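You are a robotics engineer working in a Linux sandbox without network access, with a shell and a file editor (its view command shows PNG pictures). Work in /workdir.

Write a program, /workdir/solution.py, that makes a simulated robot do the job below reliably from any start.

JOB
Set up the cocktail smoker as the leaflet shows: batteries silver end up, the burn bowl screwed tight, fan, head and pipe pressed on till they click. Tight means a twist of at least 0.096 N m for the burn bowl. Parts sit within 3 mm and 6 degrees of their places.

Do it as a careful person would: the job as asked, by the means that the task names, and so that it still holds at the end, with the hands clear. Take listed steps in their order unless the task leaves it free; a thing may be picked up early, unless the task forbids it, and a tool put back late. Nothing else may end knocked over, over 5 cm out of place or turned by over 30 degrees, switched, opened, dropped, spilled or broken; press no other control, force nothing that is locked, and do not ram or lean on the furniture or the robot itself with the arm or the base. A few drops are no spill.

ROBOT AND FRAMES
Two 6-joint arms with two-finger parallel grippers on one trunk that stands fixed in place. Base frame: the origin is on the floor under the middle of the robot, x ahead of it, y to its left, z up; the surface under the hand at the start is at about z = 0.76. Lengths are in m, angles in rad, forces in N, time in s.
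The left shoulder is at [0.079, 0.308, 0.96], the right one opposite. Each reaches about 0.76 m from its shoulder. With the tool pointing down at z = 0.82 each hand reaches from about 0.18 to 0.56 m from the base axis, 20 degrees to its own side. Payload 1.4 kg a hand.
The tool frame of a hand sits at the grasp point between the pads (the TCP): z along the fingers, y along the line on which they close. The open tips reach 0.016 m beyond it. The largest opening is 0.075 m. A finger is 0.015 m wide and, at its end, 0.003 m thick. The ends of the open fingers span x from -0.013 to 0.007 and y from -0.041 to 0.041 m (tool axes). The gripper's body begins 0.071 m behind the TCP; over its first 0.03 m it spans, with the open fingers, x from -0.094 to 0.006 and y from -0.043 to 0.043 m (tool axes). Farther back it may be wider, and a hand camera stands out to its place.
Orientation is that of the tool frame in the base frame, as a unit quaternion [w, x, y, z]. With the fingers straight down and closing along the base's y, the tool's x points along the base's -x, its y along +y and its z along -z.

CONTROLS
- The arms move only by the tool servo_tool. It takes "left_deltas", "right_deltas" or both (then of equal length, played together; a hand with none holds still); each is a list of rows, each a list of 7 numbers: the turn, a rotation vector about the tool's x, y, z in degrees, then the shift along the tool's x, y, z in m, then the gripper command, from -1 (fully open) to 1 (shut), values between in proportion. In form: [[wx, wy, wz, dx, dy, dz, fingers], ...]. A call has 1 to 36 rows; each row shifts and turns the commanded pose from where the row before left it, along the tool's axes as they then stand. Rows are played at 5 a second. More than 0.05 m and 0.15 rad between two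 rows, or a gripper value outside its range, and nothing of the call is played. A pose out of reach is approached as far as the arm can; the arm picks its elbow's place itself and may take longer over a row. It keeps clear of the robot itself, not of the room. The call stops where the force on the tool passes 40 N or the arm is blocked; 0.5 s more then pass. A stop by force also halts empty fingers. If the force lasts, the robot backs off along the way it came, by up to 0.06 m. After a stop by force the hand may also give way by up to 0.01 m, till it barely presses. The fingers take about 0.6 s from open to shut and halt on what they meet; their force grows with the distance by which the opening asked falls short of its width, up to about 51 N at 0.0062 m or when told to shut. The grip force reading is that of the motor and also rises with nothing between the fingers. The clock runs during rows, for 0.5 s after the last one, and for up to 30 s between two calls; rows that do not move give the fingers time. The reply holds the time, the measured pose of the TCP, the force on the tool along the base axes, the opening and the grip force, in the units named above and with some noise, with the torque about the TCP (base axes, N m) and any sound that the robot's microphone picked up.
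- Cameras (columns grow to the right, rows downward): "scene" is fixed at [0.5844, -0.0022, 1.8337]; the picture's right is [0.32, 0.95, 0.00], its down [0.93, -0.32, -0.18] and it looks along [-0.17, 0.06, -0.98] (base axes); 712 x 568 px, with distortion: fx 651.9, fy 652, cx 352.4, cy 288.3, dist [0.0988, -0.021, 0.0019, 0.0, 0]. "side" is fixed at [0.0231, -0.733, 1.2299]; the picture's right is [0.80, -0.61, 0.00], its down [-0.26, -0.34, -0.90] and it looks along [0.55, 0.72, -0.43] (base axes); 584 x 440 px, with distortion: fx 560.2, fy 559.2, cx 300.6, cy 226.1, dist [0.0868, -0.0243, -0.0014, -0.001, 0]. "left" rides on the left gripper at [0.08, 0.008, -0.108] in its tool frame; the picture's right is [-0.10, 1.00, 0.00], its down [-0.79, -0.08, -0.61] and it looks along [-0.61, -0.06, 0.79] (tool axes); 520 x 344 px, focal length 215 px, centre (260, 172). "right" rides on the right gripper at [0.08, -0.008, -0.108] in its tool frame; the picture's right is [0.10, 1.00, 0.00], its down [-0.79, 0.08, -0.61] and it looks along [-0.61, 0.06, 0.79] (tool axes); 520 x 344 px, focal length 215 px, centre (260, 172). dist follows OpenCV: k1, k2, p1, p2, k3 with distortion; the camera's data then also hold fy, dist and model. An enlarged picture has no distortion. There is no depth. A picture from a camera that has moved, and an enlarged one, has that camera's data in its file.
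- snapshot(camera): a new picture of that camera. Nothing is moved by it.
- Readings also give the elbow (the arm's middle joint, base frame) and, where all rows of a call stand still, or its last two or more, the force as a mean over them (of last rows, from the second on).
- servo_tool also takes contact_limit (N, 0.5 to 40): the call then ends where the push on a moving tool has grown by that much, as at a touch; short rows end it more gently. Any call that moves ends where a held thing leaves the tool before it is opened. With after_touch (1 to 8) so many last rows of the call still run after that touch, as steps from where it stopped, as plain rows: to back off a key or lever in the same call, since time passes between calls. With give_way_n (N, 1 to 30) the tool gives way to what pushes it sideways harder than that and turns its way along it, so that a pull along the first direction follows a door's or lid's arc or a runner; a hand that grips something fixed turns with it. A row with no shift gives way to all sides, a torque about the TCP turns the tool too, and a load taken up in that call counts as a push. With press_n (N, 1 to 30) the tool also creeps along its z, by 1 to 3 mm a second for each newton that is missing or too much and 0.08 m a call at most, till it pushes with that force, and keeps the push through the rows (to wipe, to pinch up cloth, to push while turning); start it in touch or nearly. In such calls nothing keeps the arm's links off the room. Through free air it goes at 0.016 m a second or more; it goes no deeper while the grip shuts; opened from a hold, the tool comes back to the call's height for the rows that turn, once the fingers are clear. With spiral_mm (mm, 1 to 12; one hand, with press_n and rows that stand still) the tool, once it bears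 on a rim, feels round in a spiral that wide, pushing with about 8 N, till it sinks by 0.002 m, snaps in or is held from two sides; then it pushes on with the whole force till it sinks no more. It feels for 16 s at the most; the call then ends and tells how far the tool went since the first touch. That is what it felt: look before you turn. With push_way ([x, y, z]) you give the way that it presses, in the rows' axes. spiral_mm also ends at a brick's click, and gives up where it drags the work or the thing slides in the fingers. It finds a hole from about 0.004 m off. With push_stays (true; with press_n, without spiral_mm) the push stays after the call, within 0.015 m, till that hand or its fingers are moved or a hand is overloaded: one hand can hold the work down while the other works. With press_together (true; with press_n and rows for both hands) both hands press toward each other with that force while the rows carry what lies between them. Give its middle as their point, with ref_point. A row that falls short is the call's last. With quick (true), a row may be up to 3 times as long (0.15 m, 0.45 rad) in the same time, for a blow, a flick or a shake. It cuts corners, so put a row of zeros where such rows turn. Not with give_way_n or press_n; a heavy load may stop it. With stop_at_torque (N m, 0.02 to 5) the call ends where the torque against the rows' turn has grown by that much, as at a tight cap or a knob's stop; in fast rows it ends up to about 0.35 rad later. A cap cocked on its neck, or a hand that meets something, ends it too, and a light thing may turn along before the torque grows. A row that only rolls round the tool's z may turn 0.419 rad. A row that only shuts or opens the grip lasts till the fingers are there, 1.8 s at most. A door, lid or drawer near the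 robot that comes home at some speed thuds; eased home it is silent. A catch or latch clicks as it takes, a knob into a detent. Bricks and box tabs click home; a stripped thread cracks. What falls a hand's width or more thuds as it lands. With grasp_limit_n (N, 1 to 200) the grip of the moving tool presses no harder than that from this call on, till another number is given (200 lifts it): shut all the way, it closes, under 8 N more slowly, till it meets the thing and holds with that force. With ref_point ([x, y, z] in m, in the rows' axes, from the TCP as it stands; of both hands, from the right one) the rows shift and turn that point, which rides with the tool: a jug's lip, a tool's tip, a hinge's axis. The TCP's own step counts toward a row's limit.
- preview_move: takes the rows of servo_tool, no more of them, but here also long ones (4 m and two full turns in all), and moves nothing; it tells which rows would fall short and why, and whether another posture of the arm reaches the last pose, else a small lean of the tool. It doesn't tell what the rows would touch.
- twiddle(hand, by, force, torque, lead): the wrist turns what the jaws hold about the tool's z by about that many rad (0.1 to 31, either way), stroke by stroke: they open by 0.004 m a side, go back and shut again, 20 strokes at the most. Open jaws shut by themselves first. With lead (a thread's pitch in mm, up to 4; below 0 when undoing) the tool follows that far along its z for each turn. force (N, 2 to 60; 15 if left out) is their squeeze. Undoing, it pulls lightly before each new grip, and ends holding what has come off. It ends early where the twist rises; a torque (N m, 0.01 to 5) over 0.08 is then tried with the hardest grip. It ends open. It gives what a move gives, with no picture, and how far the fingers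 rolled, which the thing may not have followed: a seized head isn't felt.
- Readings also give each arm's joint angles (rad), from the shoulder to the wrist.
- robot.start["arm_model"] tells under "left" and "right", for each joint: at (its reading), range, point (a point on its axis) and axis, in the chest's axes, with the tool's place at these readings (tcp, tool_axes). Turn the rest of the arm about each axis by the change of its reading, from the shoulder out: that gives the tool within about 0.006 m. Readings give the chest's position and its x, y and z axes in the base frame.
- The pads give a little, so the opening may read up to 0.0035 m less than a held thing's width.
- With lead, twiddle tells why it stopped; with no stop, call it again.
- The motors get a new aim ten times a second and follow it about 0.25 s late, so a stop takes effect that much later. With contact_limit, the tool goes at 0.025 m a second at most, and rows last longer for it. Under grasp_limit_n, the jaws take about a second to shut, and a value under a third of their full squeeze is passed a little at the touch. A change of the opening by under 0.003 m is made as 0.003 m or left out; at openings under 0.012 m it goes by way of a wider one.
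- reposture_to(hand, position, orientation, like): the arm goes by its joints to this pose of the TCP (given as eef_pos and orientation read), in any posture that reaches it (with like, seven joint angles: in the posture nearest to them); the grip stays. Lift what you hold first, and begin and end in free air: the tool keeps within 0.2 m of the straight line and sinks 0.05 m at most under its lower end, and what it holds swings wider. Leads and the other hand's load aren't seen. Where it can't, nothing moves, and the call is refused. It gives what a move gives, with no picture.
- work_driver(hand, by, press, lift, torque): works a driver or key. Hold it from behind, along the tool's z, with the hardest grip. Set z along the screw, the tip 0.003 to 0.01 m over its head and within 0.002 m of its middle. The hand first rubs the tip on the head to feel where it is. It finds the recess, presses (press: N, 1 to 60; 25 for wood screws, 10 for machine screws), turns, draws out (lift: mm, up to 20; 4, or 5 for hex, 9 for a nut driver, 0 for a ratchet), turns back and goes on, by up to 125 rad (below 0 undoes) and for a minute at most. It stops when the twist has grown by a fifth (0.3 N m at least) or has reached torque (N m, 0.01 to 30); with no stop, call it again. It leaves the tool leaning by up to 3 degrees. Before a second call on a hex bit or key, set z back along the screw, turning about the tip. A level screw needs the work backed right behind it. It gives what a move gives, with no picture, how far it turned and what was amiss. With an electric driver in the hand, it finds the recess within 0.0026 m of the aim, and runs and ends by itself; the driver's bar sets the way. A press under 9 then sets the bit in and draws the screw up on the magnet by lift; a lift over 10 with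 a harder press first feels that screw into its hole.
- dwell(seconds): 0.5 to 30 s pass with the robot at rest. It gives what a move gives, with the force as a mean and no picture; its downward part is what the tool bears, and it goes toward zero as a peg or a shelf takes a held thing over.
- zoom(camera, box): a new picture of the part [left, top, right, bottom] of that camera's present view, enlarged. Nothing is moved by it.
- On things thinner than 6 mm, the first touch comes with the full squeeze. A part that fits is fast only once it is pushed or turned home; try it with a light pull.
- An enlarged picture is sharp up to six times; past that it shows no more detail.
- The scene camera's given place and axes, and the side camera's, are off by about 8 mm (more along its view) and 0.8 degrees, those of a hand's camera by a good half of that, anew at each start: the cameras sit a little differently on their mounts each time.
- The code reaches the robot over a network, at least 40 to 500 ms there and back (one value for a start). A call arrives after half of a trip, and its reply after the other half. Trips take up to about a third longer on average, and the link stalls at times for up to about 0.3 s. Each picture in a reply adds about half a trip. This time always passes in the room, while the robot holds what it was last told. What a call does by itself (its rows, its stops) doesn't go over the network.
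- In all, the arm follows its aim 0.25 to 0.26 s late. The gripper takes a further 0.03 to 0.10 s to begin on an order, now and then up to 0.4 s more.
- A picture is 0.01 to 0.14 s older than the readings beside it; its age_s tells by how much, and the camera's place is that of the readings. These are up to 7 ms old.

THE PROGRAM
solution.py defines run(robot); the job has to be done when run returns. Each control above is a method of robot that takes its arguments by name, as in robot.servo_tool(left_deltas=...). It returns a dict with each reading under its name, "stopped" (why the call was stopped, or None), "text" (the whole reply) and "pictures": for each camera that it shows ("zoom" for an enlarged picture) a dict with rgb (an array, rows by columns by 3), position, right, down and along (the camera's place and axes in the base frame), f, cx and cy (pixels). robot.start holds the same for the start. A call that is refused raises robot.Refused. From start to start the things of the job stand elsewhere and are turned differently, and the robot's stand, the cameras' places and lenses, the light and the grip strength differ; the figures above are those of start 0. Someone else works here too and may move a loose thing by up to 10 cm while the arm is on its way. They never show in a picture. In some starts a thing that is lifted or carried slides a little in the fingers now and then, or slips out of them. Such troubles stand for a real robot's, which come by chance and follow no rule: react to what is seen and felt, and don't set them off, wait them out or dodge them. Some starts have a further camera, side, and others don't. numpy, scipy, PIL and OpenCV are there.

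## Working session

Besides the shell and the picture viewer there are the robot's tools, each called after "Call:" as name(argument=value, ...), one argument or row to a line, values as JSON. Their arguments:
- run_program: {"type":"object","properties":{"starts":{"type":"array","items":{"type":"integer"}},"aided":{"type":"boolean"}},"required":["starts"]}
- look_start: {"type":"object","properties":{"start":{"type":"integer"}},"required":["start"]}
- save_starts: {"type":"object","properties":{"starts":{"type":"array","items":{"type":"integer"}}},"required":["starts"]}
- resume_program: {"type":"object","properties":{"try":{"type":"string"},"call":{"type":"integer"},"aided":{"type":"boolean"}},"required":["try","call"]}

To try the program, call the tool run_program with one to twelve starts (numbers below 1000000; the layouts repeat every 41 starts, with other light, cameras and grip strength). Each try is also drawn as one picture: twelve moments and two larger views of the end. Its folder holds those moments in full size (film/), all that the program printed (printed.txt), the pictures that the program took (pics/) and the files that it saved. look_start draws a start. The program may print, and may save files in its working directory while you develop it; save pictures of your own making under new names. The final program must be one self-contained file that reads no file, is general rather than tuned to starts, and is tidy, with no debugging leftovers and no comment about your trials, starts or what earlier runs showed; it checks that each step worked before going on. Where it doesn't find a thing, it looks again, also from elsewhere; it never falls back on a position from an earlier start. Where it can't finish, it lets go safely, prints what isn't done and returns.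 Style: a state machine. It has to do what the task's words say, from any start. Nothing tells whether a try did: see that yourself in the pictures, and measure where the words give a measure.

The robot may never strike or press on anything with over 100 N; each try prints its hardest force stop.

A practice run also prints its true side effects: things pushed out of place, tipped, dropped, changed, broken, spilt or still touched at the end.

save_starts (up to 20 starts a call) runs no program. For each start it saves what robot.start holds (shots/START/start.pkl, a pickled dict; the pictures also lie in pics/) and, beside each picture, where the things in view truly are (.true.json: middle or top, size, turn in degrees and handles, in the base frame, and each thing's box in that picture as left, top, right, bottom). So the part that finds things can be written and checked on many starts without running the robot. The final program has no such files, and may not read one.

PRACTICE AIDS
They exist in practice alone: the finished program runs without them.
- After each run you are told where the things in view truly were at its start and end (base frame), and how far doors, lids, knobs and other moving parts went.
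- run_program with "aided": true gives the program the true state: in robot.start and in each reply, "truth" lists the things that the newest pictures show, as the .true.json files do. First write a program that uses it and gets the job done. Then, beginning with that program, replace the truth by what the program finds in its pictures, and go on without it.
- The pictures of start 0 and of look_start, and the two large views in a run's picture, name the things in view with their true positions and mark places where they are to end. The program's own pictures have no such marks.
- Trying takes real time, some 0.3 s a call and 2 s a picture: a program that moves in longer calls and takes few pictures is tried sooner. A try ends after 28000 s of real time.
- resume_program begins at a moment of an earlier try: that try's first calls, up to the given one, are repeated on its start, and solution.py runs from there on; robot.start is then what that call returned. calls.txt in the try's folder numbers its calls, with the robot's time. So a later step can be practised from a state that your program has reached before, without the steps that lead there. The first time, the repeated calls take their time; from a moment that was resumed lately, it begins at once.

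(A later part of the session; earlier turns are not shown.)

```bash
cd /workdir && cat src/things.py src/match.py
```

```text
# ---------------------------------------------------------------- the things; origins lie in the middle of the foot

UNIT_X, UNIT_TOP, RING_X, DECK, MOTOR_X, MOTOR_TOP = 82, 73.7, -62, 18.6, 94, 80.5
CELL_X, CELL_Y, SOCKET_X, STUD_X, LID = 62.6, 10.2, -24.5, 18, 29.3
RACK_TOP, LEG_X, BAR_Z, SHORT_LEG = 14, 61, 78, 34


def board_shape():
    s = Shape()
    s.plate(135, 72, 18, DECK, 3, (30, 16, 4))
    s.rim(oblong(38.1, 27.2, 2.5, (18, 13, 0)), (UNIT_X, 0, DECK), (0, 90), "both", GREY)
    s.uprights(UNIT_X, 38.1, 27.2, np.linspace(DECK + 3, UNIT_TOP - 3, 16), GREY, 2)
    s.prism(corners((-37.6, 37.6), (-26.8, 26.8), [0]), (UNIT_X, 0), 0, UNIT_TOP - 0.4)
    for r, out, count in ((51.1, 0, 60), (25.5, 180, 40)):
        s.rim(circle(r, count), (RING_X, 0, DECK), (out, 90), "both", GREY)
        s.rim(circle(r, count), (RING_X, 0, 25.1), (out, 90), "outline", GREY, 3.5)
    return s


def works_shape():
    """What shows of the motor unit's top until the head is on."""
    s = Shape()
    s.rim(oblong(38.1, 27.2, 2.5, (18, 13, 0)), (UNIT_X, 0, UNIT_TOP), (0, 90), "outline", GREY, 2)
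    s.rim(oblong(31.8, 20.2, 1, (18, 13, 0)), (UNIT_X, 0, 79.5), (20, 90), "outline", GREY)
    for xs, ys in (((-33, 33), (19.5, 22)), ((-33, 33), (-22, -19.5)), ((30.5, 33), (-22, 22)), ((-33, -30.5), (-22, 22))):
        s.prism(corners(xs, ys, [0]), (UNIT_X, 0), 70, 78.8)
    s.rim(circle(9.1, 28), (MOTOR_X, 0, MOTOR_TOP), (0, 90), "any")
    s.lathe(MOTOR_X, 2.47, np.linspace(82, 89, 5))
    s.prism(circle(2.5, 8)[0], (MOTOR_X, 0), 70, 90.5)
    for y in (CELL_Y, -CELL_Y):
        s.rim(circle(9.6, 20), (CELL_X, y, 76.4), (0, 90), "any", (1, 1, 1))
    return s


def rack_shape():
    s = Shape()
    s.plate(80, 26, 8, RACK_TOP, 2.5, (24, 8, 2))
    for x in (-52, 0):
        s.rim(circle(10.5, 16), (x, 0, 28), (0, 90), "any")
        s.prism(circle(10, 12)[0], (x, 0), RACK_TOP, 28)
    return s


def stand_shape():
    """The pipe's holder, in the pipe's axes."""
    s = Shape()
    s.plate(86, 28, 8, RACK_TOP, 2.5, (24, 8, 2))
    for x, top in ((LEG_X, 28), (-LEG_X, 28 + SHORT_LEG)):
        s.lathe(x, 8.6, np.arange(RACK_TOP + 2, top, 4))
        s.prism(circle(8.6, 12)[0], (x, 0), RACK_TOP, top)
    return s


def battery_shape():
    s = Shape()
    s.lathe(0, 7.1, np.linspace(2, 32, 18), BLUE)
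    s.lathe(0, 7.1, np.linspace(34.5, 47, 8))
    s.rim(circle(7.1, 24), (0, 0, 33.4), (-5, 5), "both", WARM)
    s.rim(circle(7.1, 24), (0, 0, 48.2), (0, 90), "any", fillet=0.1)
    s.rim(circle(7.1, 24), (0, 0, 0), (0, -90), "outline", BLUE, 0.3)
    s.rim(circle(2.4, 10), (0, 0, 50.1), (0, 90), "outline", fillet=0.3)
    s.prism(circle(7.1, 16)[0], (0, 0), 0, 48.2)
    return s


def pellet_shape():
    s = Shape()
    s.lathe(0, 7.55, np.linspace(2, 28, 16))
    s.rim(circle(7.55, 28), (0, 0, 29.7), (0, 90), "outline", fillet=1.3)
    s.rim(circle(7.55, 28), (0, 0, 0), (0, -90), "outline", fillet=1.3)
    s.prism(circle(7.2, 16)[0], (0, 0), 0.5, 29.5)
    return s


def fan_shape():
    s = Shape()
    s.rim(circle(16, 44), (0, 0, 0), (0, -90), "outline", WARM, 0.3)
    s.rim(circle(16, 44), (0, 0, 2), (0, 90), "outline", WARM, 0.3)
    s.rim(circle(5, 22), (0, 0, 13.8), (0, 90), "outline", LIGHT, 0.5)
    s.prism(circle(16, 20)[0], (0, 0), 0, 2)
    s.prism(circle(4.7, 10)[0], (0, 0), 0, 13.5)
    turns = np.array([rz(k * np.pi / 5) for k in range(10)])

    def all_round(points):
        return np.vstack([np.broadcast_to(points, (4, 3)) @ R.T for R in turns])

    for side in (1, -1):
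        top, end = corners(np.linspace(7.5, 15, 4), [0.69 * side], [12.8]), corners([16.1], [0.69 * side], (3.5, 6, 9, 11.5))
        s.crease(all_round(top), all_round([0, side, 0]), UP, "any", LIGHT)
        s.crease(all_round(end), all_round([1, 0, 0]), all_round([0, side, 0]), "outline")
    for R in turns:
        s.prism(corners((0, 16.1), (-0.69, 0.69), [0]) @ R.T, (0, 0), 0, 12.8)
    return s


def head_shape():
    s = Shape()
    s.rim(oblong(38, 27, 1, (20, 14, 0)), (0, 0, 0), (0, -90), "outline", GREY)
    s.uprights(0, 38, 27, np.linspace(2, 23, 8), GREY)
    s.rim(oblong(36.9, 26.1, 3, (20, 14, 0)), (0, 0, LID), (0, 90), "outline", GREY, 3.3)
    s.solid(np.vstack([corners((-38, 38), (-27, 27), (0, 24)), corners((-34, 34), (-23, 23), [LID - 0.3])]))
    s.boss(SOCKET_X, 9, LID, 44.8, WARM)
    s.lathe(STUD_X, 4.8, np.linspace(LID + 1, 35.5, 4), GOLD)
    s.rim(circle(4.05, 16), (STUD_X, 0, 38.1), (30, 90), "outline", GOLD)
    s.rim(circle(4.8, 16), (STUD_X, 0, LID), (0, 90), "both", GOLD)
    s.prism(circle(4.2, 12)[0], (STUD_X, 0), LID, 38.1)
    return s


def bowl_shape():
    s = Shape()
    s.lathe(0, 13.45, np.linspace(13, 25, 12), GOLD)
    s.lathe(0, np.linspace(10.1, 11.2, 6), np.linspace(1, 10.5, 6), GOLD)
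    s.rim(circle(13.45, 36), (0, 0, 26.1), (0, 90), "outline", GOLD)
    s.rim(circle(13.45, 18), (0, 0, 26.1), (0, 90), "both")
    s.rim(circle(13.45, 36), (0, 0, 11.8), (0, -90), "outline")
    s.rim(circle(10.05, 28), (0, 0, 0), (0, -90), "outline", GOLD)
    s.rim(circle(11.1, 32), (0, 0, 26.1), (135, 90), "any")
    s.prism(circle(13.45, 18)[0], (0, 0), 11.8, 26.1)
    s.prism(circle(10, 14)[0], (0, 0), 0, 11.8)
    return s


def pipe_shape():
    s = Shape()
    a = np.linspace(0, np.pi / 2, 7)
    bend = np.c_[LEG_X - 20 + 20 * np.cos(a), 0 * a, BAR_Z - 20 + 20 * np.sin(a)]
    s.tube(np.vstack([[LEG_X, 0, 0], bend, bend[::-1] * [-1, 1, 1], [-LEG_X, 0, SHORT_LEG]]), 4.95, 80, WARM)
    for x, z in ((LEG_X, 0), (-LEG_X, SHORT_LEG)):
        s.rim(circle(4.95, 12), (x, 0, z), (0, -90), "outline", WARM, 0.5)
    return s


def glass_shape():
    s = Shape()
    s.rim(circle(29.1, 48), (0, 0, 64), (0, 90), "any", SHADE)
    s.rim(circle(27, 48), (0, 0, 64), (180, 90), "any", SHADE)
    s.lathe(0, np.linspace(25.6, 28.9, 16), np.linspace(3, 61, 16), slope=-0.058)
    s.rim(circle(25.4, 30), (0, 0, 0), (-4, -90), "outline")
    s.solid(np.vstack([circle(25.4, 16)[0], circle(29.1, 16)[0] + 64 * UP]), clear=True)
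    return s


def ice_shape():
    s = Shape()
    s.ball(20 * UP, 20, 48)
    return s


def mould_shape():
    s = Shape()
    s.rim(circle(22, 40), (0, 0, 9.8), (0, 90), "outline", BLUE)
    s.rim(circle(22, 40), (0, 0, 9.8), (0, 90), "both")
    s.rim(circle(22, 40), (0, 0, 0), (0, -90), "outline", BLUE)
    s.lathe(0, 22, np.linspace(1, 9, 4), BLUE)
    s.prism(circle(22, 20)[0], (0, 0), 0, 9.8)
    return s


def dome_shape():
    s = Shape()
    a = np.linspace(0.08, 1.25, 12)
    r, z = 54.8 * np.cos(a), 65.5 + 47 * np.sin(a)
    s.lathe(0, 54.8, np.linspace(3, 65, 14))
    s.lathe(0, r, z, slope=np.arctan2(54.8 * np.sin(a), 47 * np.cos(a)))
    s.rim(circle(54.8, 40), (0, 0, 0), (0, -90), "outline")
    s.boss(0, 12, 110, 130, WARM)
    s.rim(circle(7.2, 20), (0, 0, 130), (135, 90), "any")
    s.solid(np.vstack([circle(55, 16)[0]] + [circle(u, 16)[0] + v * UP for u, v in zip(r[::3], z[::3])]), clear=True)
    return s


def leaflet_shape():
    """Only its bulk, in the board's axes: it stands behind the board like a tent."""
    s = Shape()
    s.solid(np.vstack([corners((-225, 245), (98, 260), [0]), corners((-225, 245), (160, 195), [295])]))
    return s


def finger_shape(width):
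    """The outlines of both fingers as the hand's own camera sees them, in tool axes."""
    s = Shape()
    outer = np.array([[6, 1.61, 14.8], [6.45, 6.22, -12.75], [6.9, 8.6, -19.6], [7.45, 17.9, -42.6]])
    inner = np.array([[-8.1, 0, 14.8], [-17.5, 0, 4.7], [-29, 0, -12.6], [-59.2, 2.8, -42.6]])
    for side in (1, -1):
        for line, out in ((outer, side), (inner, -side)):
            line = (line + [0, width / 2, 0]) * [1, side, 1]
            for a, b in zip(line, line[1:]):
                s.wire(np.linspace(a, b, 10)[1:-1], b - a, [0, out, 0])
        s.wire(corners([4.5], side * (width / 2 + np.array([0.4, 0.8, 1.2])), [15.8]), [0, 1, 0], [0.5, 0, 1])
    return s


def hand_blocks(width):
    """Corners of the blocks that make up a gripper opened to width: fingers, body, motor, camera and its stalk."""
    sections = [corners((back, 6.5), (0, thick), [z]) for z, back, thick in
                ((16, -6, 2), (5, -17, 3.5), (-13, -29, 6.3), (-43, -59, 18), (-66, -90, 30))]
    blocks = [(np.stack([a, b], 1).reshape(8, 3) + [0, width / 2, 0]) * [1, side, 1]
              for side in (1, -1) for a, b in zip(sections, sections[1:])]
    return blocks + [corners((-94, 8), (-48, 48), (-66, -104)), corners((-90, -8), (-38, 38), (-104, -205)),
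                     corners((76, 106), (-24, 24), (-102, -136)), corners((-10, 80), (-12, 12), (-112, -132))]


@lru_cache(None)
def hand_shape(width):
    s = Shape()
    for block in hand_blocks(width):
        s.solid(block, clear=block[:, 0].max() > 50)
    return s


SHAPES = {"board": board_shape().joined((works_shape(), (0, 0, 0))), "rack": rack_shape(), "stand": stand_shape(),
          "first battery": battery_shape(), "second battery": battery_shape(), "pellet": pellet_shape(),
          "fan": fan_shape(), "head": head_shape(), "bowl": bowl_shape(), "pipe": pipe_shape(),
          "glass": glass_shape(), "ice": ice_shape(), "mould": mould_shape(), "dome": dome_shape(),
          "leaflet": leaflet_shape()}
HOLDERS = {"rack": {"first battery": (-52, 0, RACK_TOP), "second battery": (0, 0, RACK_TOP), "pellet": (52, 0, RACK_TOP)},
           "stand": {"pipe": (0, 0, RACK_TOP)}, "mould": {"ice": (0, 0, 3)}}


# ---------------------------------------------------------------- fitting edge models to pictures

Trace = namedtuple("Trace", "pixels normals slopes tints scale")
Fit = namedtuple("Fit", "pose cov support count misfit")


def camera_pose(picture):
    u, _, vt = np.linalg.svd(np.c_[picture["right"], picture["down"], picture["along"]])
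    return pose(u @ vt, picture["position"])


class View:
    """A picture without distortion, the pose of its camera, and the shapes known to block it."""

    def __init__(self, picture, camera):
        self.rgb = picture["rgb"].astype(np.float32)
        self.f, self.centre = picture["f"], np.array([picture["cx"], picture["cy"]]) - 0.5
        self.size = np.array(self.rgb.shape[1::-1])
        self.camera, self.blockers, self.maps = camera, [], {}

    @property
    def eye(self):
        return self.camera[:3, 3]

    def project(self, points):
        c = apply(inv(self.camera), points)
        return self.centre + self.f * c[..., :2] / np.maximum(c[..., 2:], 1e-3)

    def ray(self, pixel):
        return unit(self.camera[:3, :3] @ [*(pixel - self.centre) / self.f, 1])

    def inside(self, pixels, border=2):
        return ((pixels >= border) & (pixels <= self.size - 1 - border)).all(-1)

    def colours(self, pixels):
        flat = np.asarray(pixels, np.float32).reshape(len(pixels), -1, 2)
        got = cv2.remap(self.rgb, flat, None, cv2.INTER_LINEAR, borderMode=cv2.BORDER_REPLICATE)
        return got.reshape(*np.shape(pixels)[:-1], 3)

    def trace(self, shape, T, border=2, blocked=True):
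        """Pixels and picture normals of the shape's visible edges, and how a twist of T shifts them."""
        points, normals, shows, tints = shape.outline(apply(inv(T), self.eye))
        C = inv(self.camera) @ T
        c = apply(C, points)
        pixels = self.centre + self.f * c[:, :2] / np.maximum(c[:, 2:], 1e-3)
        shows &= (c[:, 2] > 0.02) & self.inside(pixels, border)
        for blocker, B in self.blockers if blocked else ():
            if blocker is not shape:
                shows[shows] = ~blocker.hides(apply(inv(B), self.eye), apply(inv(B) @ T, points[shows]), 0.3 * MM)
        points, normals, scale = points[shows], normals[shows], self.f / c[shows, 2]
        across = (normals @ C[:3, :3].T)[:, :2]
        slopes = np.c_[np.cross(points, normals), normals] * (scale / np.linalg.norm(across, axis=1))[:, None]
        return Trace(pixels[shows], unit(across), slopes, tints[shows], scale)

    def edges_near(self, trace, reach):
        """For each traced point, the offsets along its normal of the four best colour steps, and their weights."""
        steps = np.arange(-reach - 3, reach + 4)
        along = np.c_[-trace.normals[:, 1], trace.normals[:, 0]]
        line = trace.pixels[:, None] + steps[:, None] * trace.normals[:, None]
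        colour = np.mean([self.colours(line + k * along[:, None]) for k in (-2, -1, 0, 1, 2)], 0)
        slope = ndimage.gaussian_filter1d(colour, 1.0, 1, order=1)
        contrast = slope / (ndimage.gaussian_filter1d(colour, 2.0, 1) + 25)
        size, weight = np.linalg.norm(slope, axis=2), np.linalg.norm(contrast, axis=2)
        weight = weight ** 2 / (weight ** 2 + 0.04 ** 2) * (0.5 + 0.5 * weight / (weight + 0.15))
        weight *= np.where(dots(contrast, trace.tints[:, None]) > 0, 0.15, 1.0)
        a, b, c = size[:, 2:-4], size[:, 3:-3], size[:, 4:-2]
        weight = np.where((b > a) & (b >= c) & self.inside(line[:, 3:-3]), weight[:, 3:-3], 0)
        offset = steps[3:-3] + np.clip(0.5 * (a - c) / np.minimum(a - 2 * b + c, -1e-6), -0.5, 0.5)
        best = np.argsort(-weight, 1)[:, :4]
        return np.take_along_axis(offset, best, 1), np.take_along_axis(weight, best, 1)

    def responses(self, tint, shrink):
        """How well each place of the shrunk picture suits an edge of this tint, for each of 16 directions."""
        if (tint, shrink) not in self.maps:
            small = cv2.resize(self.rgb, None, fx=1 / shrink, fy=1 / shrink, interpolation=cv2.INTER_AREA)
            small = np.log(cv2.GaussianBlur(small, (0, 0), 0.7) + 25)
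            gx, gy = (cv2.Sobel(small, cv2.CV_32F, *d) / 8 for d in ((1, 0), (0, 1)))
            if any(tint):
                gx, gy = (-(g @ np.float32(unit(tint)))[..., None] for g in (gx, gy))
            total = (gx ** 2 + gy ** 2).sum(2)
            strength, maps = np.sqrt(total) / (np.sqrt(total) + 0.04), []
            for a in np.arange(16) * np.pi / 8:
                g = np.float32(np.cos(a)) * gx + np.float32(np.sin(a)) * gy
                power = ((np.maximum(g, 0) if any(tint) else g) ** 2).sum(2)
                fit = cv2.dilate((power / (total + 1e-9)) ** 3 * strength, np.ones((3, 3), np.uint8))
                maps.append(np.uint8(255 * cv2.GaussianBlur(fit, (0, 0), 1.0)))
            self.maps[tint, shrink] = np.array(maps)
        return self.maps[tint, shrink]


def sweep(view, shape, poses, reach, grain, level=False, best=4, allowed=None):
    """The best few distinct poses among those given, each slid by up to reach across the picture in steps of grain.

    With level they slide at their height, otherwise they swing round the camera.
    """
    found = []
    if not poses:
        return found
    scale = view.f / max(np.median([apply(inv(view.camera), T[:3, 3])[2] for T in poses]), 0.05)
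    shrink = max(int(round(grain * scale)), 1)
    n = int(reach * scale / shrink) + 1
    for T in poses:
        trace = view.trace(shape, T, -n * shrink, blocked=len(poses) < 30)
        if len(trace.pixels) < 12:
            continue
        cells = np.round((trace.pixels + 0.5) / shrink - 0.5).astype(int)
        bins = np.round(np.arctan2(trace.normals[:, 1], trace.normals[:, 0]) * 8 / np.pi).astype(int) % 16
        score = np.zeros((2 * n + 1, 2 * n + 1), np.int32)
        for (u, v), b, tint in zip(cells.tolist(), bins, trace.tints.tolist()):
            top, left = max(n - v, 0), max(n - u, 0)
            part = view.responses(tuple(tint), shrink)[b, v - n + top:max(v + n + 1, 0), u - n + left:max(u + n + 1, 0)]
            score[top:top + part.shape[0], left:left + part.shape[1]] += part
        middle = apply(T, np.mean(shape.box, 0))
        pixel = view.project(middle) if level else trace.pixels.mean(0)
        for _ in range(2):
            v, u = np.unravel_index(score.argmax(), score.shape)
            ray = view.ray(pixel + shrink * np.array([u - n, v - n]))
            if not level:
                found.append((score[v, u] / len(bins), turned(T, rot(np.cross(view.ray(pixel), ray)), view.eye)))
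            elif ray[2] < -0.05:
                found.append((score[v, u] / len(bins), moved(T, view.eye + ray * (middle - view.eye)[2] / ray[2] - middle)))
            score[max(v - 4, 0):v + 5, max(u - 4, 0):u + 5] = 0
    kept = []
    for _, T in sorted(found, key=lambda x: -x[0]):
        if len(kept) < best and all(gap(T, K)[0] > 3 * grain or gap(T, K)[1] > 0.2 for K in kept):
            if allowed is None or allowed(T):
                kept.append(T)
    return kept


def refine(views, shape, T, cov, reach, prior=None, rounds=3):
    """Pulls the pose T onto the edges in the views, within reach, under a prior pose of covariance cov."""
    prior, stiffness = T if prior is None else prior, np.linalg.inv(cov)
    for k in range(rounds):
        found = []
        for view in views:
            trace = view.trace(shape, T)
            if len(trace.pixels):
                span = max(reach * np.median(trace.scale) / 2 ** k, 3.0)
                offset, weight = view.edges_near(trace, int(min(span * 1.3, 45)) + 1)
                found.append((trace.slopes, offset, weight, np.full((len(offset), 1), span / 2)))
        if sum(len(f[0]) for f in found) < 12:
            return Fit(T, cov, 0.0, 0, 0.0)
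        slopes, offsets, weights, widths = map(np.concatenate, zip(*found))
        drift, x = untwist(inv(prior) @ T), np.zeros(6)
        for step in range(12):
            width = np.maximum(widths * 0.85 ** step, 0.8)
            likely = weights * np.exp(-0.5 * ((offsets - (slopes @ x)[:, None]) / width) ** 2)
            share = likely / (likely.sum(1, keepdims=True) + 0.08) / (2 * width) ** 2
            info = slopes.T @ (slopes * share.sum(1, keepdims=True))
            x = np.linalg.solve(info + stiffness, slopes.T @ (share * offsets).sum(1) - stiffness @ drift)
        T = T @ twist(x)
    support = (np.minimum(weights * 2, 1) * np.exp(-0.5 * ((offsets - (slopes @ x)[:, None]) / 1.2) ** 2)).max(1)
    drift = untwist(inv(prior) @ T)
    return Fit(T, np.linalg.inv(info + stiffness), support.mean(), len(support), np.sqrt(drift @ stiffness @ drift))


def best_fit(fits):
    return max(fits, key=lambda fit: fit.support, default=Fit(np.eye(4), np.eye(6), 0.0, 0, 0.0))


def mosaic(tiles):
    """One picture from enlarged parts of the same camera's view."""
    f = np.mean([tile["f"] for tile in tiles])
    spans = np.array([[(np.array(corner) - [t["cx"], t["cy"]]) * f / t["f"] for corner in ((0, 0), t["rgb"].shape[1::-1])]
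                      for t in tiles])
    centre = -spans[:, 0].min(0)
    size = tuple(int(v) for v in spans[:, 1].max(0) + centre)
    rgb = np.zeros((size[1], size[0], 3), np.uint8)
    for tile, span in zip(tiles, spans):
        k = f / tile["f"]
        warp = np.c_[k * np.eye(2), span[0] + centre + (k - 1) / 2]
        cv2.warpAffine(tile["rgb"], warp, size, rgb, cv2.INTER_LINEAR, cv2.BORDER_TRANSPARENT)
    return {"rgb": rgb, "f": f, "cx": centre[0], "cy": centre[1]}
```

```bash
cd /workdir && cat src/arm.py src/room.py src/sight.py
```

```text
# ---------------------------------------------------------------- one arm

STIFFNESS = np.array([80.0, 80.0, 80.0, 14.0, 10.0, 10.0])
FRICTION = np.array([5.0, 14.0, 6.5, 4.0, 5.5, 4.5]) * 1e-3
OPEN = 75.0


class Link:
    """The robot and its latest readings."""

    def __init__(self, robot):
        self.robot, self.readings = robot, robot.start

    def picture(self, camera, box=None):
        if box is None:
            return self.robot.snapshot(camera=camera)["pictures"][camera]
        return self.robot.zoom(camera=camera, box=[float(v) for v in box])["pictures"]["zoom"]


class Arm:
    """One arm. Joint angles and poses are the true ones: the readings corrected by the calibration.

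    A joint comes to rest short of its aim by its friction, and off it by its sag; aims allow for both.
    """

    def __init__(self, link, hand):
        self.link, self.hand = link, hand
        self.command, self.opening = self.read_pose(), OPEN
        self.offsets, self.sag, self.way = np.zeros(6), np.zeros(6), np.zeros(6)
        picture = link.robot.start["pictures"][hand]
        self.mount = self.given_mount = inv(self.read_pose()) @ camera_pose(picture)
        self.lens = {key: picture[key] for key in ("f", "cx", "cy")}
        self.frame = np.array(picture["rgb"].shape[1::-1])
        self.heard, self.load, self.hold = "", None, np.eye(4)

    def read(self, name):
        return self.link.readings[f"{self.hand}_{name}"]

    def read_pose(self):
        w, x, y, z = self.read("orientation")
        return pose(Rotation.from_quat([x, y, z, w]).as_matrix(), self.read("eef_pos"))

    @property
    def joints(self):
        return ik(self.hand, self.read_pose()) + self.offsets

    @property
    def tool(self):
        return fk(self.hand, self.joints)

    @property
    def camera(self):
        return self.tool @ self.mount

    @property
    def width(self):
        return self.read("grip_width") / MM

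    def slack(self, q):
        """How far the joints q, and their readings, are from the nearest limit."""
        read = q - self.offsets
        return min((read - Q_MIN).min(), (Q_MAX - read).min(), q[2] - FORE_BEND)

    def aim(self, q):
        return q - self.offsets + self.sag + self.way * FRICTION

    def play(self, aims, **options):
        """Sends joint aims as rows, rounded as the robot takes them. Tells whether all of them were played."""
        command, rows = self.command, []
        for aim in aims:
            start, end = command, fk(self.hand, np.clip(aim, Q_MIN + 0.02, Q_MAX - 0.01))
            far, turn = gap(start, end)
            count = int(max(far / 0.045, turn / 0.14)) + 1
            for k in range(count):
                step = untwist(inv(command) @ between(start, end, (k + 1) / count))
                turn, slide = np.round(np.degrees(step[:3]), 2), np.round(step[3:], 4)
                rows.append([*turn.tolist(), *slide.tolist(), float(1 - 2 * self.opening / OPEN)])
                command = command @ pose(rot(np.radians(turn)), slide)
        for first in range(0, len(rows), 36):
            reply = self.link.robot.servo_tool(**{self.hand + "_deltas": rows[first:first + 36]}, **options)
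            self.link.readings = reply
            self.heard += " ".join(line for line in reply["text"].splitlines() if line.startswith("sound"))
            if reply["stopped"]:
                self.command, self.way = self.read_pose(), np.zeros(6)
                return False
        self.command = command
        return True

    def follow(self, path, pace=1.0, **options):
        """Goes through the joint angles in path, easing in and out; pace 1 is 0.15 m or 0.5 rad a second."""
        path = np.array(path)
        tools = [fk(self.hand, q) for q in path]
        steps = [max(gap(a, b)[0] / 0.03, gap(a, b)[1] / 0.1, 1e-6) / pace for a, b in zip(tools, tools[1:])]
        length = np.r_[0, np.cumsum(steps)]
        count = int(length[-1]) + 3
        done = np.cumsum(np.minimum(np.minimum(np.arange(count) + 1, count - np.arange(count)), 2.5))
        points = np.array([np.interp(np.r_[0, done] / done[-1] * length[-1], length, joint) for joint in path.T]).T
        aims, turning = [], points[0].copy()
        for q in points[1:]:
            goes = np.abs(q - turning) > 0.001
            self.way = np.where(goes, np.sign(q - turning), self.way)
            turning = np.where(goes, q, turning)
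            aims.append(self.aim(q))
        return self.play(aims + aims[-1:], **options)

    def line(self, start, end):
        far, turn = gap(start, end)
        return [ik(self.hand, between(start, end, part)) for part in np.linspace(0, 1, int(max(far / 0.01, turn / 0.05)) + 2)]

    def glide(self, T, pace=1.0, **options):
        """Takes the tool to T in a straight line."""
        return self.follow(self.line(self.tool, T), pace, **options)

    def settle(self, T, point, within):
        """Brings a point of the tool to where T puts it, with every joint's friction taken up for going on down."""
        goal = ik(self.hand, T)
        trend = ik(self.hand, moved(T, -0.01 * UP)) - goal
        self.way = np.where(np.abs(trend) > 0.002, np.sign(trend), np.where(self.way == 0, 1, self.way))
        back = self.way * (2 * FRICTION + 0.006)
        for _ in range(4):
            if not self.play([self.aim(goal) - back * part for part in (1, 1, 0.4, 0.15, 0, 0)]):
                return False
            miss = (apply(T, point) - apply(self.tool, point)) * [1, 1, 0.6]
            self.sag += (goal - self.joints) * np.clip(np.linalg.norm(miss) / 0.004, 0.4, 0.9)
            if np.linalg.norm(miss) < within:
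                return True
        return False

    def lean(self, T, point, forces):
        """Keeps the tool at T while a point of it bears down with each of the forces in turn."""
        q = ik(self.hand, T)
        give = jacobian(self.hand, q).T @ np.r_[-UP, np.cross(T[:3, :3] @ point, -UP)] / STIFFNESS
        return self.play([self.aim(q) + force * give for force in forces])

    def grip(self, opening, force=200.0):
        """Sets the fingers' opening in millimetres, with no more squeeze than force."""
        self.opening = float(np.clip(opening, 0, OPEN))
        return self.play([ik(self.hand, self.command)] * 5, grasp_limit_n=float(force))


# ---------------------------------------------------------------- keeping clear

FAR = 0.06
COUNTER_SIDE, COUNTER_TOP = -0.47, 0.93


def skin(block, step):
    """Points over the faces of a block that is given by its eight corners."""
    block = block.reshape(2, 2, 2, 3)
    sizes = [np.linalg.norm(np.diff(block, axis=k), axis=-1).max() for k in range(3)]
    grid = np.array(list(product(*[np.linspace(0, 1, int(size / step) + 2) for size in sizes])))
    grid = grid[((grid == 0) | (grid == 1)).any(1)]
    return np.einsum("ni,nj,nk,ijkd->nd", *np.stack([1 - grid, grid], -1).transpose(1, 0, 2), block)


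@lru_cache(None)
def hand_skin(width):
    return np.vstack([skin(block, np.clip(4 - block[:, 2].max() / 6, 4, 14)) for block in hand_blocks(width)]) * MM


class Room:
    """Where the things stand, and ways for the hands among them."""

    def __init__(self, arms):
        self.arms, self.places = arms, {}

    def bodies(self, but=None):
        """Shapes and poses of the standing things, and of the hands and their loads save for the arm but."""
        found = {name: (SHAPES[name], T) for name, T in self.places.items()}
        for arm in self.arms.values():
            if arm is not but:
                found[arm.hand] = hand_shape(round(max(arm.width, 0))), arm.tool
                if arm.load:
                    found[arm.load] = SHAPES[arm.load], arm.tool @ arm.hold
        return found

    @staticmethod
    def clearance(points, bodies):
        least = min(FAR, np.maximum(points[:, 1] - COUNTER_SIDE, points[:, 2] - COUNTER_TOP).min())
        for shape, T in bodies:
            least = shape.distance(apply(inv(T), points), least)
        return least

    def gauge(self, arm, width, ignore=()):
        """A function that tells how near this hand, at a tool pose, comes to anything but the table."""
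        bodies = [body for name, body in self.bodies(arm).items() if name not in ignore]
        return lambda T: self.clearance(apply(T, hand_skin(round(width))), bodies)

    def route(self, arm, goal, margin):
        """Joint angles from here to goal: the lowest way that keeps the margin, else the clearest."""
        points = hand_skin(round(max(arm.width, 0)))
        if arm.load:
            points = np.vstack([points, apply(arm.hold, np.vstack(SHAPES[arm.load].bulk) * MM)])
        bodies = list(self.bodies(arm).values())

        def room_at(T):
            return min(self.clearance(apply(T, points), bodies), apply(T, points)[:, 2].min() - TABLE)

        ends = [fk(arm.hand, q) for q in (arm.joints, goal)]
        tight = [(T, room_at(T) - 0.002) for T in ends]
        routes = []
        for lift, back in ((0, 0), (0.04, 0), (0.08, 0), (0.08, 0.05), (0.12, 0.03), (0.12, 0.09), (0.17, 0.07), (0.22, 0.12)):
            level = min(T[2, 3] for T in ends) + lift
            stops = [arm.joints]
            for T in ends:
                inward = unit((shoulder(arm.hand) - T[:3, 3]) * [1, 1, 0]) * min(back, max(T[0, 3] - 0.3, 0))
                stops.append(ik(arm.hand, moved(T, inward + UP * max(level - T[2, 3], 0))))
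            stops = [stops[0], *(np.clip(q, Q_MIN + arm.offsets + 0.1, Q_MAX + arm.offsets - 0.05) for q in stops[1:]), goal]
            stops = stops if lift else stops[::3]
            path = np.vstack([np.linspace(a, b, int(np.abs(b - a).max() / 0.04) + 2) for a, b in zip(stops, stops[1:])])
            spare = min(room_at(T) - min(margin, *(room + 0.2 * gap(T, end)[0] for end, room in tight))
                        for T in (fk(arm.hand, q) for q in path))
            if spare >= 0:
                return path
            routes.append((spare, path))
        return max(routes, key=lambda route: route[0])[1]

    def travel(self, arm, T, margin=0.03):
        return arm.follow(self.route(arm, ik(arm.hand, T), margin), 0.8 if arm.load else 1.2)

    def park(self, arm):
        spot = np.array([0.18, 0.44 * SIDE[arm.hand], 1.08])
        T = pose(tool_axes(bearing(arm.hand, spot), 0.3), spot)
        return gap(arm.tool, T)[0] < 0.02 or self.travel(arm, T, 0.04)


# ---------------------------------------------------------------- seeing

Search = namedtuple("Search", "span step grain least")
SEARCHES = {"board": Search(360, 6, 5, 0.5), "rack": Search(360, 8, 4, 0.55), "stand": Search(360, 8, 4, 0.5),
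            "head": Search(360, 12, 3, 0.55), "fan": Search(36, 12, 1.5, 0.6), "bowl": Search(1, 1, 1.5, 0.55),
            "mould": Search(1, 1, 2, 0.6), "dome": Search(1, 1, 3, 0.45), "glass": Search(1, 1, 2, 0.42)}
BOARD_VIEWS = ((10, 0, 0.16, 0.17), (25, 30, 0.12, 0.15), (20, -40, 0.12, 0.16), (30, 0, 0.08, 0.14),
               (0, 0, 0.22, 0.14), (5, 25, 0.2, 0.2), (35, -20, 0.1, 0.19))


def standing(T, height=TABLE):
    return pose(rz(yaw_of(T)), [T[0, 3], T[1, 3], height])


def outer_points(name, T):
    return apply(T, np.vstack(SHAPES[name].bulk) * MM)


class Sight:
    """Takes pictures, finds the things in them, and calibrates the arms."""

    def __init__(self, link, room):
        self.link, self.room = link, room
        self.scene = camera_pose(link.robot.start["pictures"]["scene"])
        self.sightings, self.fingers = [], {}

    def tiled(self, camera, count):
        height, width = self.link.robot.start["pictures"][camera]["rgb"].shape[:2]
        size = np.array([width, height])
        boxes = [np.r_[np.maximum(size * at / count - 4, 0), np.minimum(size * (at + 1) / count + 4, size)]
                 for at in np.array(list(product(range(count), repeat=2)))]
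        return mosaic([self.link.picture(camera, box) for box in boxes])

    def look(self, arm, points=None, margin=0.0):
        """A view from a hand's camera, enlarged on the points if there are any."""
        box = None
        if points is not None:
            c = apply(inv(arm.camera), points)
            depth = np.maximum(c[:, 2:], 0.03)
            pixels = [arm.lens["cx"], arm.lens["cy"]] + arm.lens["f"] * c[:, :2] / depth
            pad = arm.lens["f"] * margin / depth.min()
            low, high = np.clip([pixels.min(0) - pad, pixels.max(0) + pad], 0, arm.frame)
            half = arm.frame / 2 * np.clip(((high - low) / arm.frame).max(), 1 / 6, 1)
            middle = np.clip((low + high) / 2, half, arm.frame - half)
            box = np.r_[middle - half, middle + half]
        view = View(self.link.picture(arm.hand, box), arm.camera)
        view.blockers = list(self.room.bodies().values())
        return view

    def spot(self, view, shape, search, others):
        """Best fit of a shape that stands anywhere on the table, clear of the other things."""
        reach = np.clip((view.eye[2] - TABLE) * (0.09 if search.span > 1 else 0.055), 0.03, 0.1)
        spots = corners(np.arange(0.26 + reach, 0.82, 2 * reach), np.arange(-0.55 + reach, 0.58, 2 * reach), [TABLE])
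        spots = spots[view.inside(view.project(spots), -0.1 * view.size.max())]
        poses = [pose(rz(a), p) for a in np.radians(np.arange(0, search.span, search.step)) for p in spots]
        bulk, view.blockers = np.vstack(shape.bulk) * MM, others

        def free(T):
            shows = len(view.trace(shape, T).pixels) > 0.4 * len(view.trace(shape, T, -1000, blocked=False).pixels)
            return shows and self.room.clearance(apply(T, bulk), others) > -0.015

        found = sweep(view, shape, poses, 1.45 * reach, search.grain * MM, level=True, best=8, allowed=free)
        return best_fit([refine([view], shape, T, spread((0.3, 0.3, 6), (6, 6, 2)), 0.006, rounds=4) for T in found])

    def survey(self, view, names, riders):
        """Finds the named things in a view from above, holders together with their riders. Returns those found."""
        places, found = self.room.places, []
        for name in names:
            carried = {rider: at for rider, at in HOLDERS.get(name, {}).items() if rider in riders}
            shape = SHAPES[name].joined(*((SHAPES[rider], at) for rider, at in carried.items()))
            others = [(SHAPES[other], T) for other, T in places.items()
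                      if other in found or other not in (*names, *riders)]
            fit = self.spot(view, shape, SEARCHES[name], others)
            if fit.support > SEARCHES[name].least:
                found.append(name)
                places[name] = standing(fit.pose)
                places.update({rider: places[name] @ shift(*at) for rider, at in carried.items()})
                if name == "board":
                    places["leaflet"] = places[name]
        return found

    def vantage(self, arm, target, tilt, swing, back, up):
        """Tool pose that lies back from and above the target, or None if the arm can't be there."""
        heading = bearing(arm.hand, target) + np.radians(swing) * np.array([0.6, 1])
        T = pose(tool_axes(heading[1], np.radians(tilt)), target + up * UP - back * rz(heading[0])[:, 0])
        free = arm.slack(ik(arm.hand, T)) > 0.12 and self.room.gauge(arm, OPEN)(T) > 0.035
        return T if free else None

    def fit_board(self, arm, reach):
        """The board as this hand's camera sees it, and the views taken."""
        shape, B = SHAPES["board"], self.room.places["board"]
        views = [self.look(arm)]
        rolls = np.radians(np.arange(-9, 10, 3)) if reach > 0.02 else [0.0]
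        axis = unit(B[:3, 3] - views[0].eye)
        found = sweep(views[0], shape, [turned(B, rot(axis * a), B[:3, 3]) for a in rolls], reach, 2 * MM)
        B = best_fit([refine(views, shape, T, spread(4, 10), 0.008, rounds=4) for T in found] or
                     [Fit(B, None, 0, 0, 0)]).pose
        for xs, height in (((45, 120), 85), ((-115, -10), 25)):
            views.append(self.look(arm, apply(B, corners(xs, (-35, 35), (15, height)) * MM), 0.005))
        return refine(views, shape, B, spread(4, 10), 0.004), views

    def locate(self, views, name, T, reach, slack):
        """Fit of a thing that is within reach of the pose T and leans off it by about slack degrees."""
        shape = SHAPES[name]
        yaws = {"fan": (0, 9, 18, 27), "head": (-8, -4, 0, 4, 8), "pipe": (-6, -3, 0, 3, 6)}.get(name, (0,))
        poses = [T @ pose(rz(a)) for a in np.radians(yaws)]
        starts = [T] + sweep(views[0], shape, poses, reach, 0.8 * MM, best=3)
        cov = spread((slack, slack, 5), 4)
        return best_fit([refine(views, shape, S, cov, 0.002, rounds=4) for S in starts])

    def relate(self, arm, name, T, reach):
        """A close view of a thing near T, with the camera put right by the board; and the board as that arm has it."""
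        fit, _ = self.fit_board(arm, 0.008)
        B = fit.pose if fit.support > 0.55 else self.room.places["board"]
        view = self.look(arm, outer_points(name, B @ inv(self.room.places["board"]) @ T), reach)
        view.camera = self.room.places["board"] @ inv(B) @ view.camera
        return view, B

    def fit_fingers(self, arm, views):
        """Finds the camera's mount from views of the fingers, taken at the present opening."""
        shape, prior = finger_shape(arm.width), inv(arm.given_mount)
        for view in views:
            view.camera, view.blockers = np.eye(4), []
        cov = np.linalg.inv(adjoint(prior)) @ spread(0.6, 4) @ np.linalg.inv(adjoint(prior)).T
        starts = [moved(prior, np.array(by) * MM) for by in product((-5, 0, 5), repeat=3)]
        fit = best_fit([refine(views, shape, T, cov, 0.003, prior, 4) for T in starts])
        if fit.support > 0.45:
            self.fingers[arm.hand] = fit.pose, fit.cov + spread(0.1, 0.2)
        else:
            self.fingers[arm.hand] = prior, cov
        return fit

    def calibrate(self, arm):
        """Views the board from several sides to find the arm's joint offsets. Tells whether enough views fitted."""
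        finger_views, count = [], 0
        arm.opening = 44.0
        for spec in BOARD_VIEWS:
            T = self.vantage(arm, apply(self.room.places["board"], [-0.03 * SIDE[arm.hand], 0, 0.03]), *spec)
            if count == 5 or T is None or not self.room.travel(arm, T, 0.04):
                continue
            fit, views = self.fit_board(arm, 0.07 if count == 0 else 0.035 if count == 1 else 0.015)
            finger_views.append(self.look(arm, apply(arm.tool, corners((-25, 7), (-32, 32), (-25, 16)) * MM)))
            if fit.support > 0.6:
                count += 1
                self.sightings.append((arm, arm.joints - arm.offsets, inv(fit.pose) @ arm.camera))
                self.solve()
        self.fit_fingers(arm, finger_views)
        self.solve()
        return count >= 3

    def solve(self):
        """Joint offsets, camera mounts and board pose that explain all sightings of the board."""
        arms = list(self.room.arms.values())
        board = self.room.places["board"]
        priors = [self.fingers.get(arm.hand, (inv(arm.given_mount), spread(0.6, 4))) for arm in arms]
        weights = [np.linalg.cholesky(np.linalg.inv(cov)).T for _, cov in priors]

        def unpack(x):
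            mounts = [inv(tool @ twist(m)) for (tool, _), m in zip(priors, x[15:].reshape(2, 6))]
            return board @ pose(rz(x[0]), [x[1], x[2], 0]), x[3:15].reshape(2, 6), mounts

        def misses(x):
            B, offsets, mounts = unpack(x)
            out = [x[:3] / [0.015, 0.015, 0.015], x[3:15] / 0.08, weights[0] @ x[15:21], weights[1] @ x[21:]]
            for arm, q, camera in self.sightings:
                k = arms.index(arm)
                miss = untwist(inv(fk(arm.hand, q + offsets[k]) @ mounts[k]) @ B @ camera)
                out += [np.degrees(miss[:3]) / 0.2, miss[3:] / (0.7 * MM)]
            return np.concatenate(out)

        B, offsets, mounts = unpack(least_squares(misses, np.zeros(27), loss="soft_l1", f_scale=2, x_scale=0.01).x)
        for arm, offset, mount in zip(arms, offsets, mounts):
            arm.offsets, arm.mount = offset, mount
        change = B @ inv(board)
        self.scene = change @ self.scene
        self.room.places.update({name: change @ T for name, T in self.room.places.items()})
```

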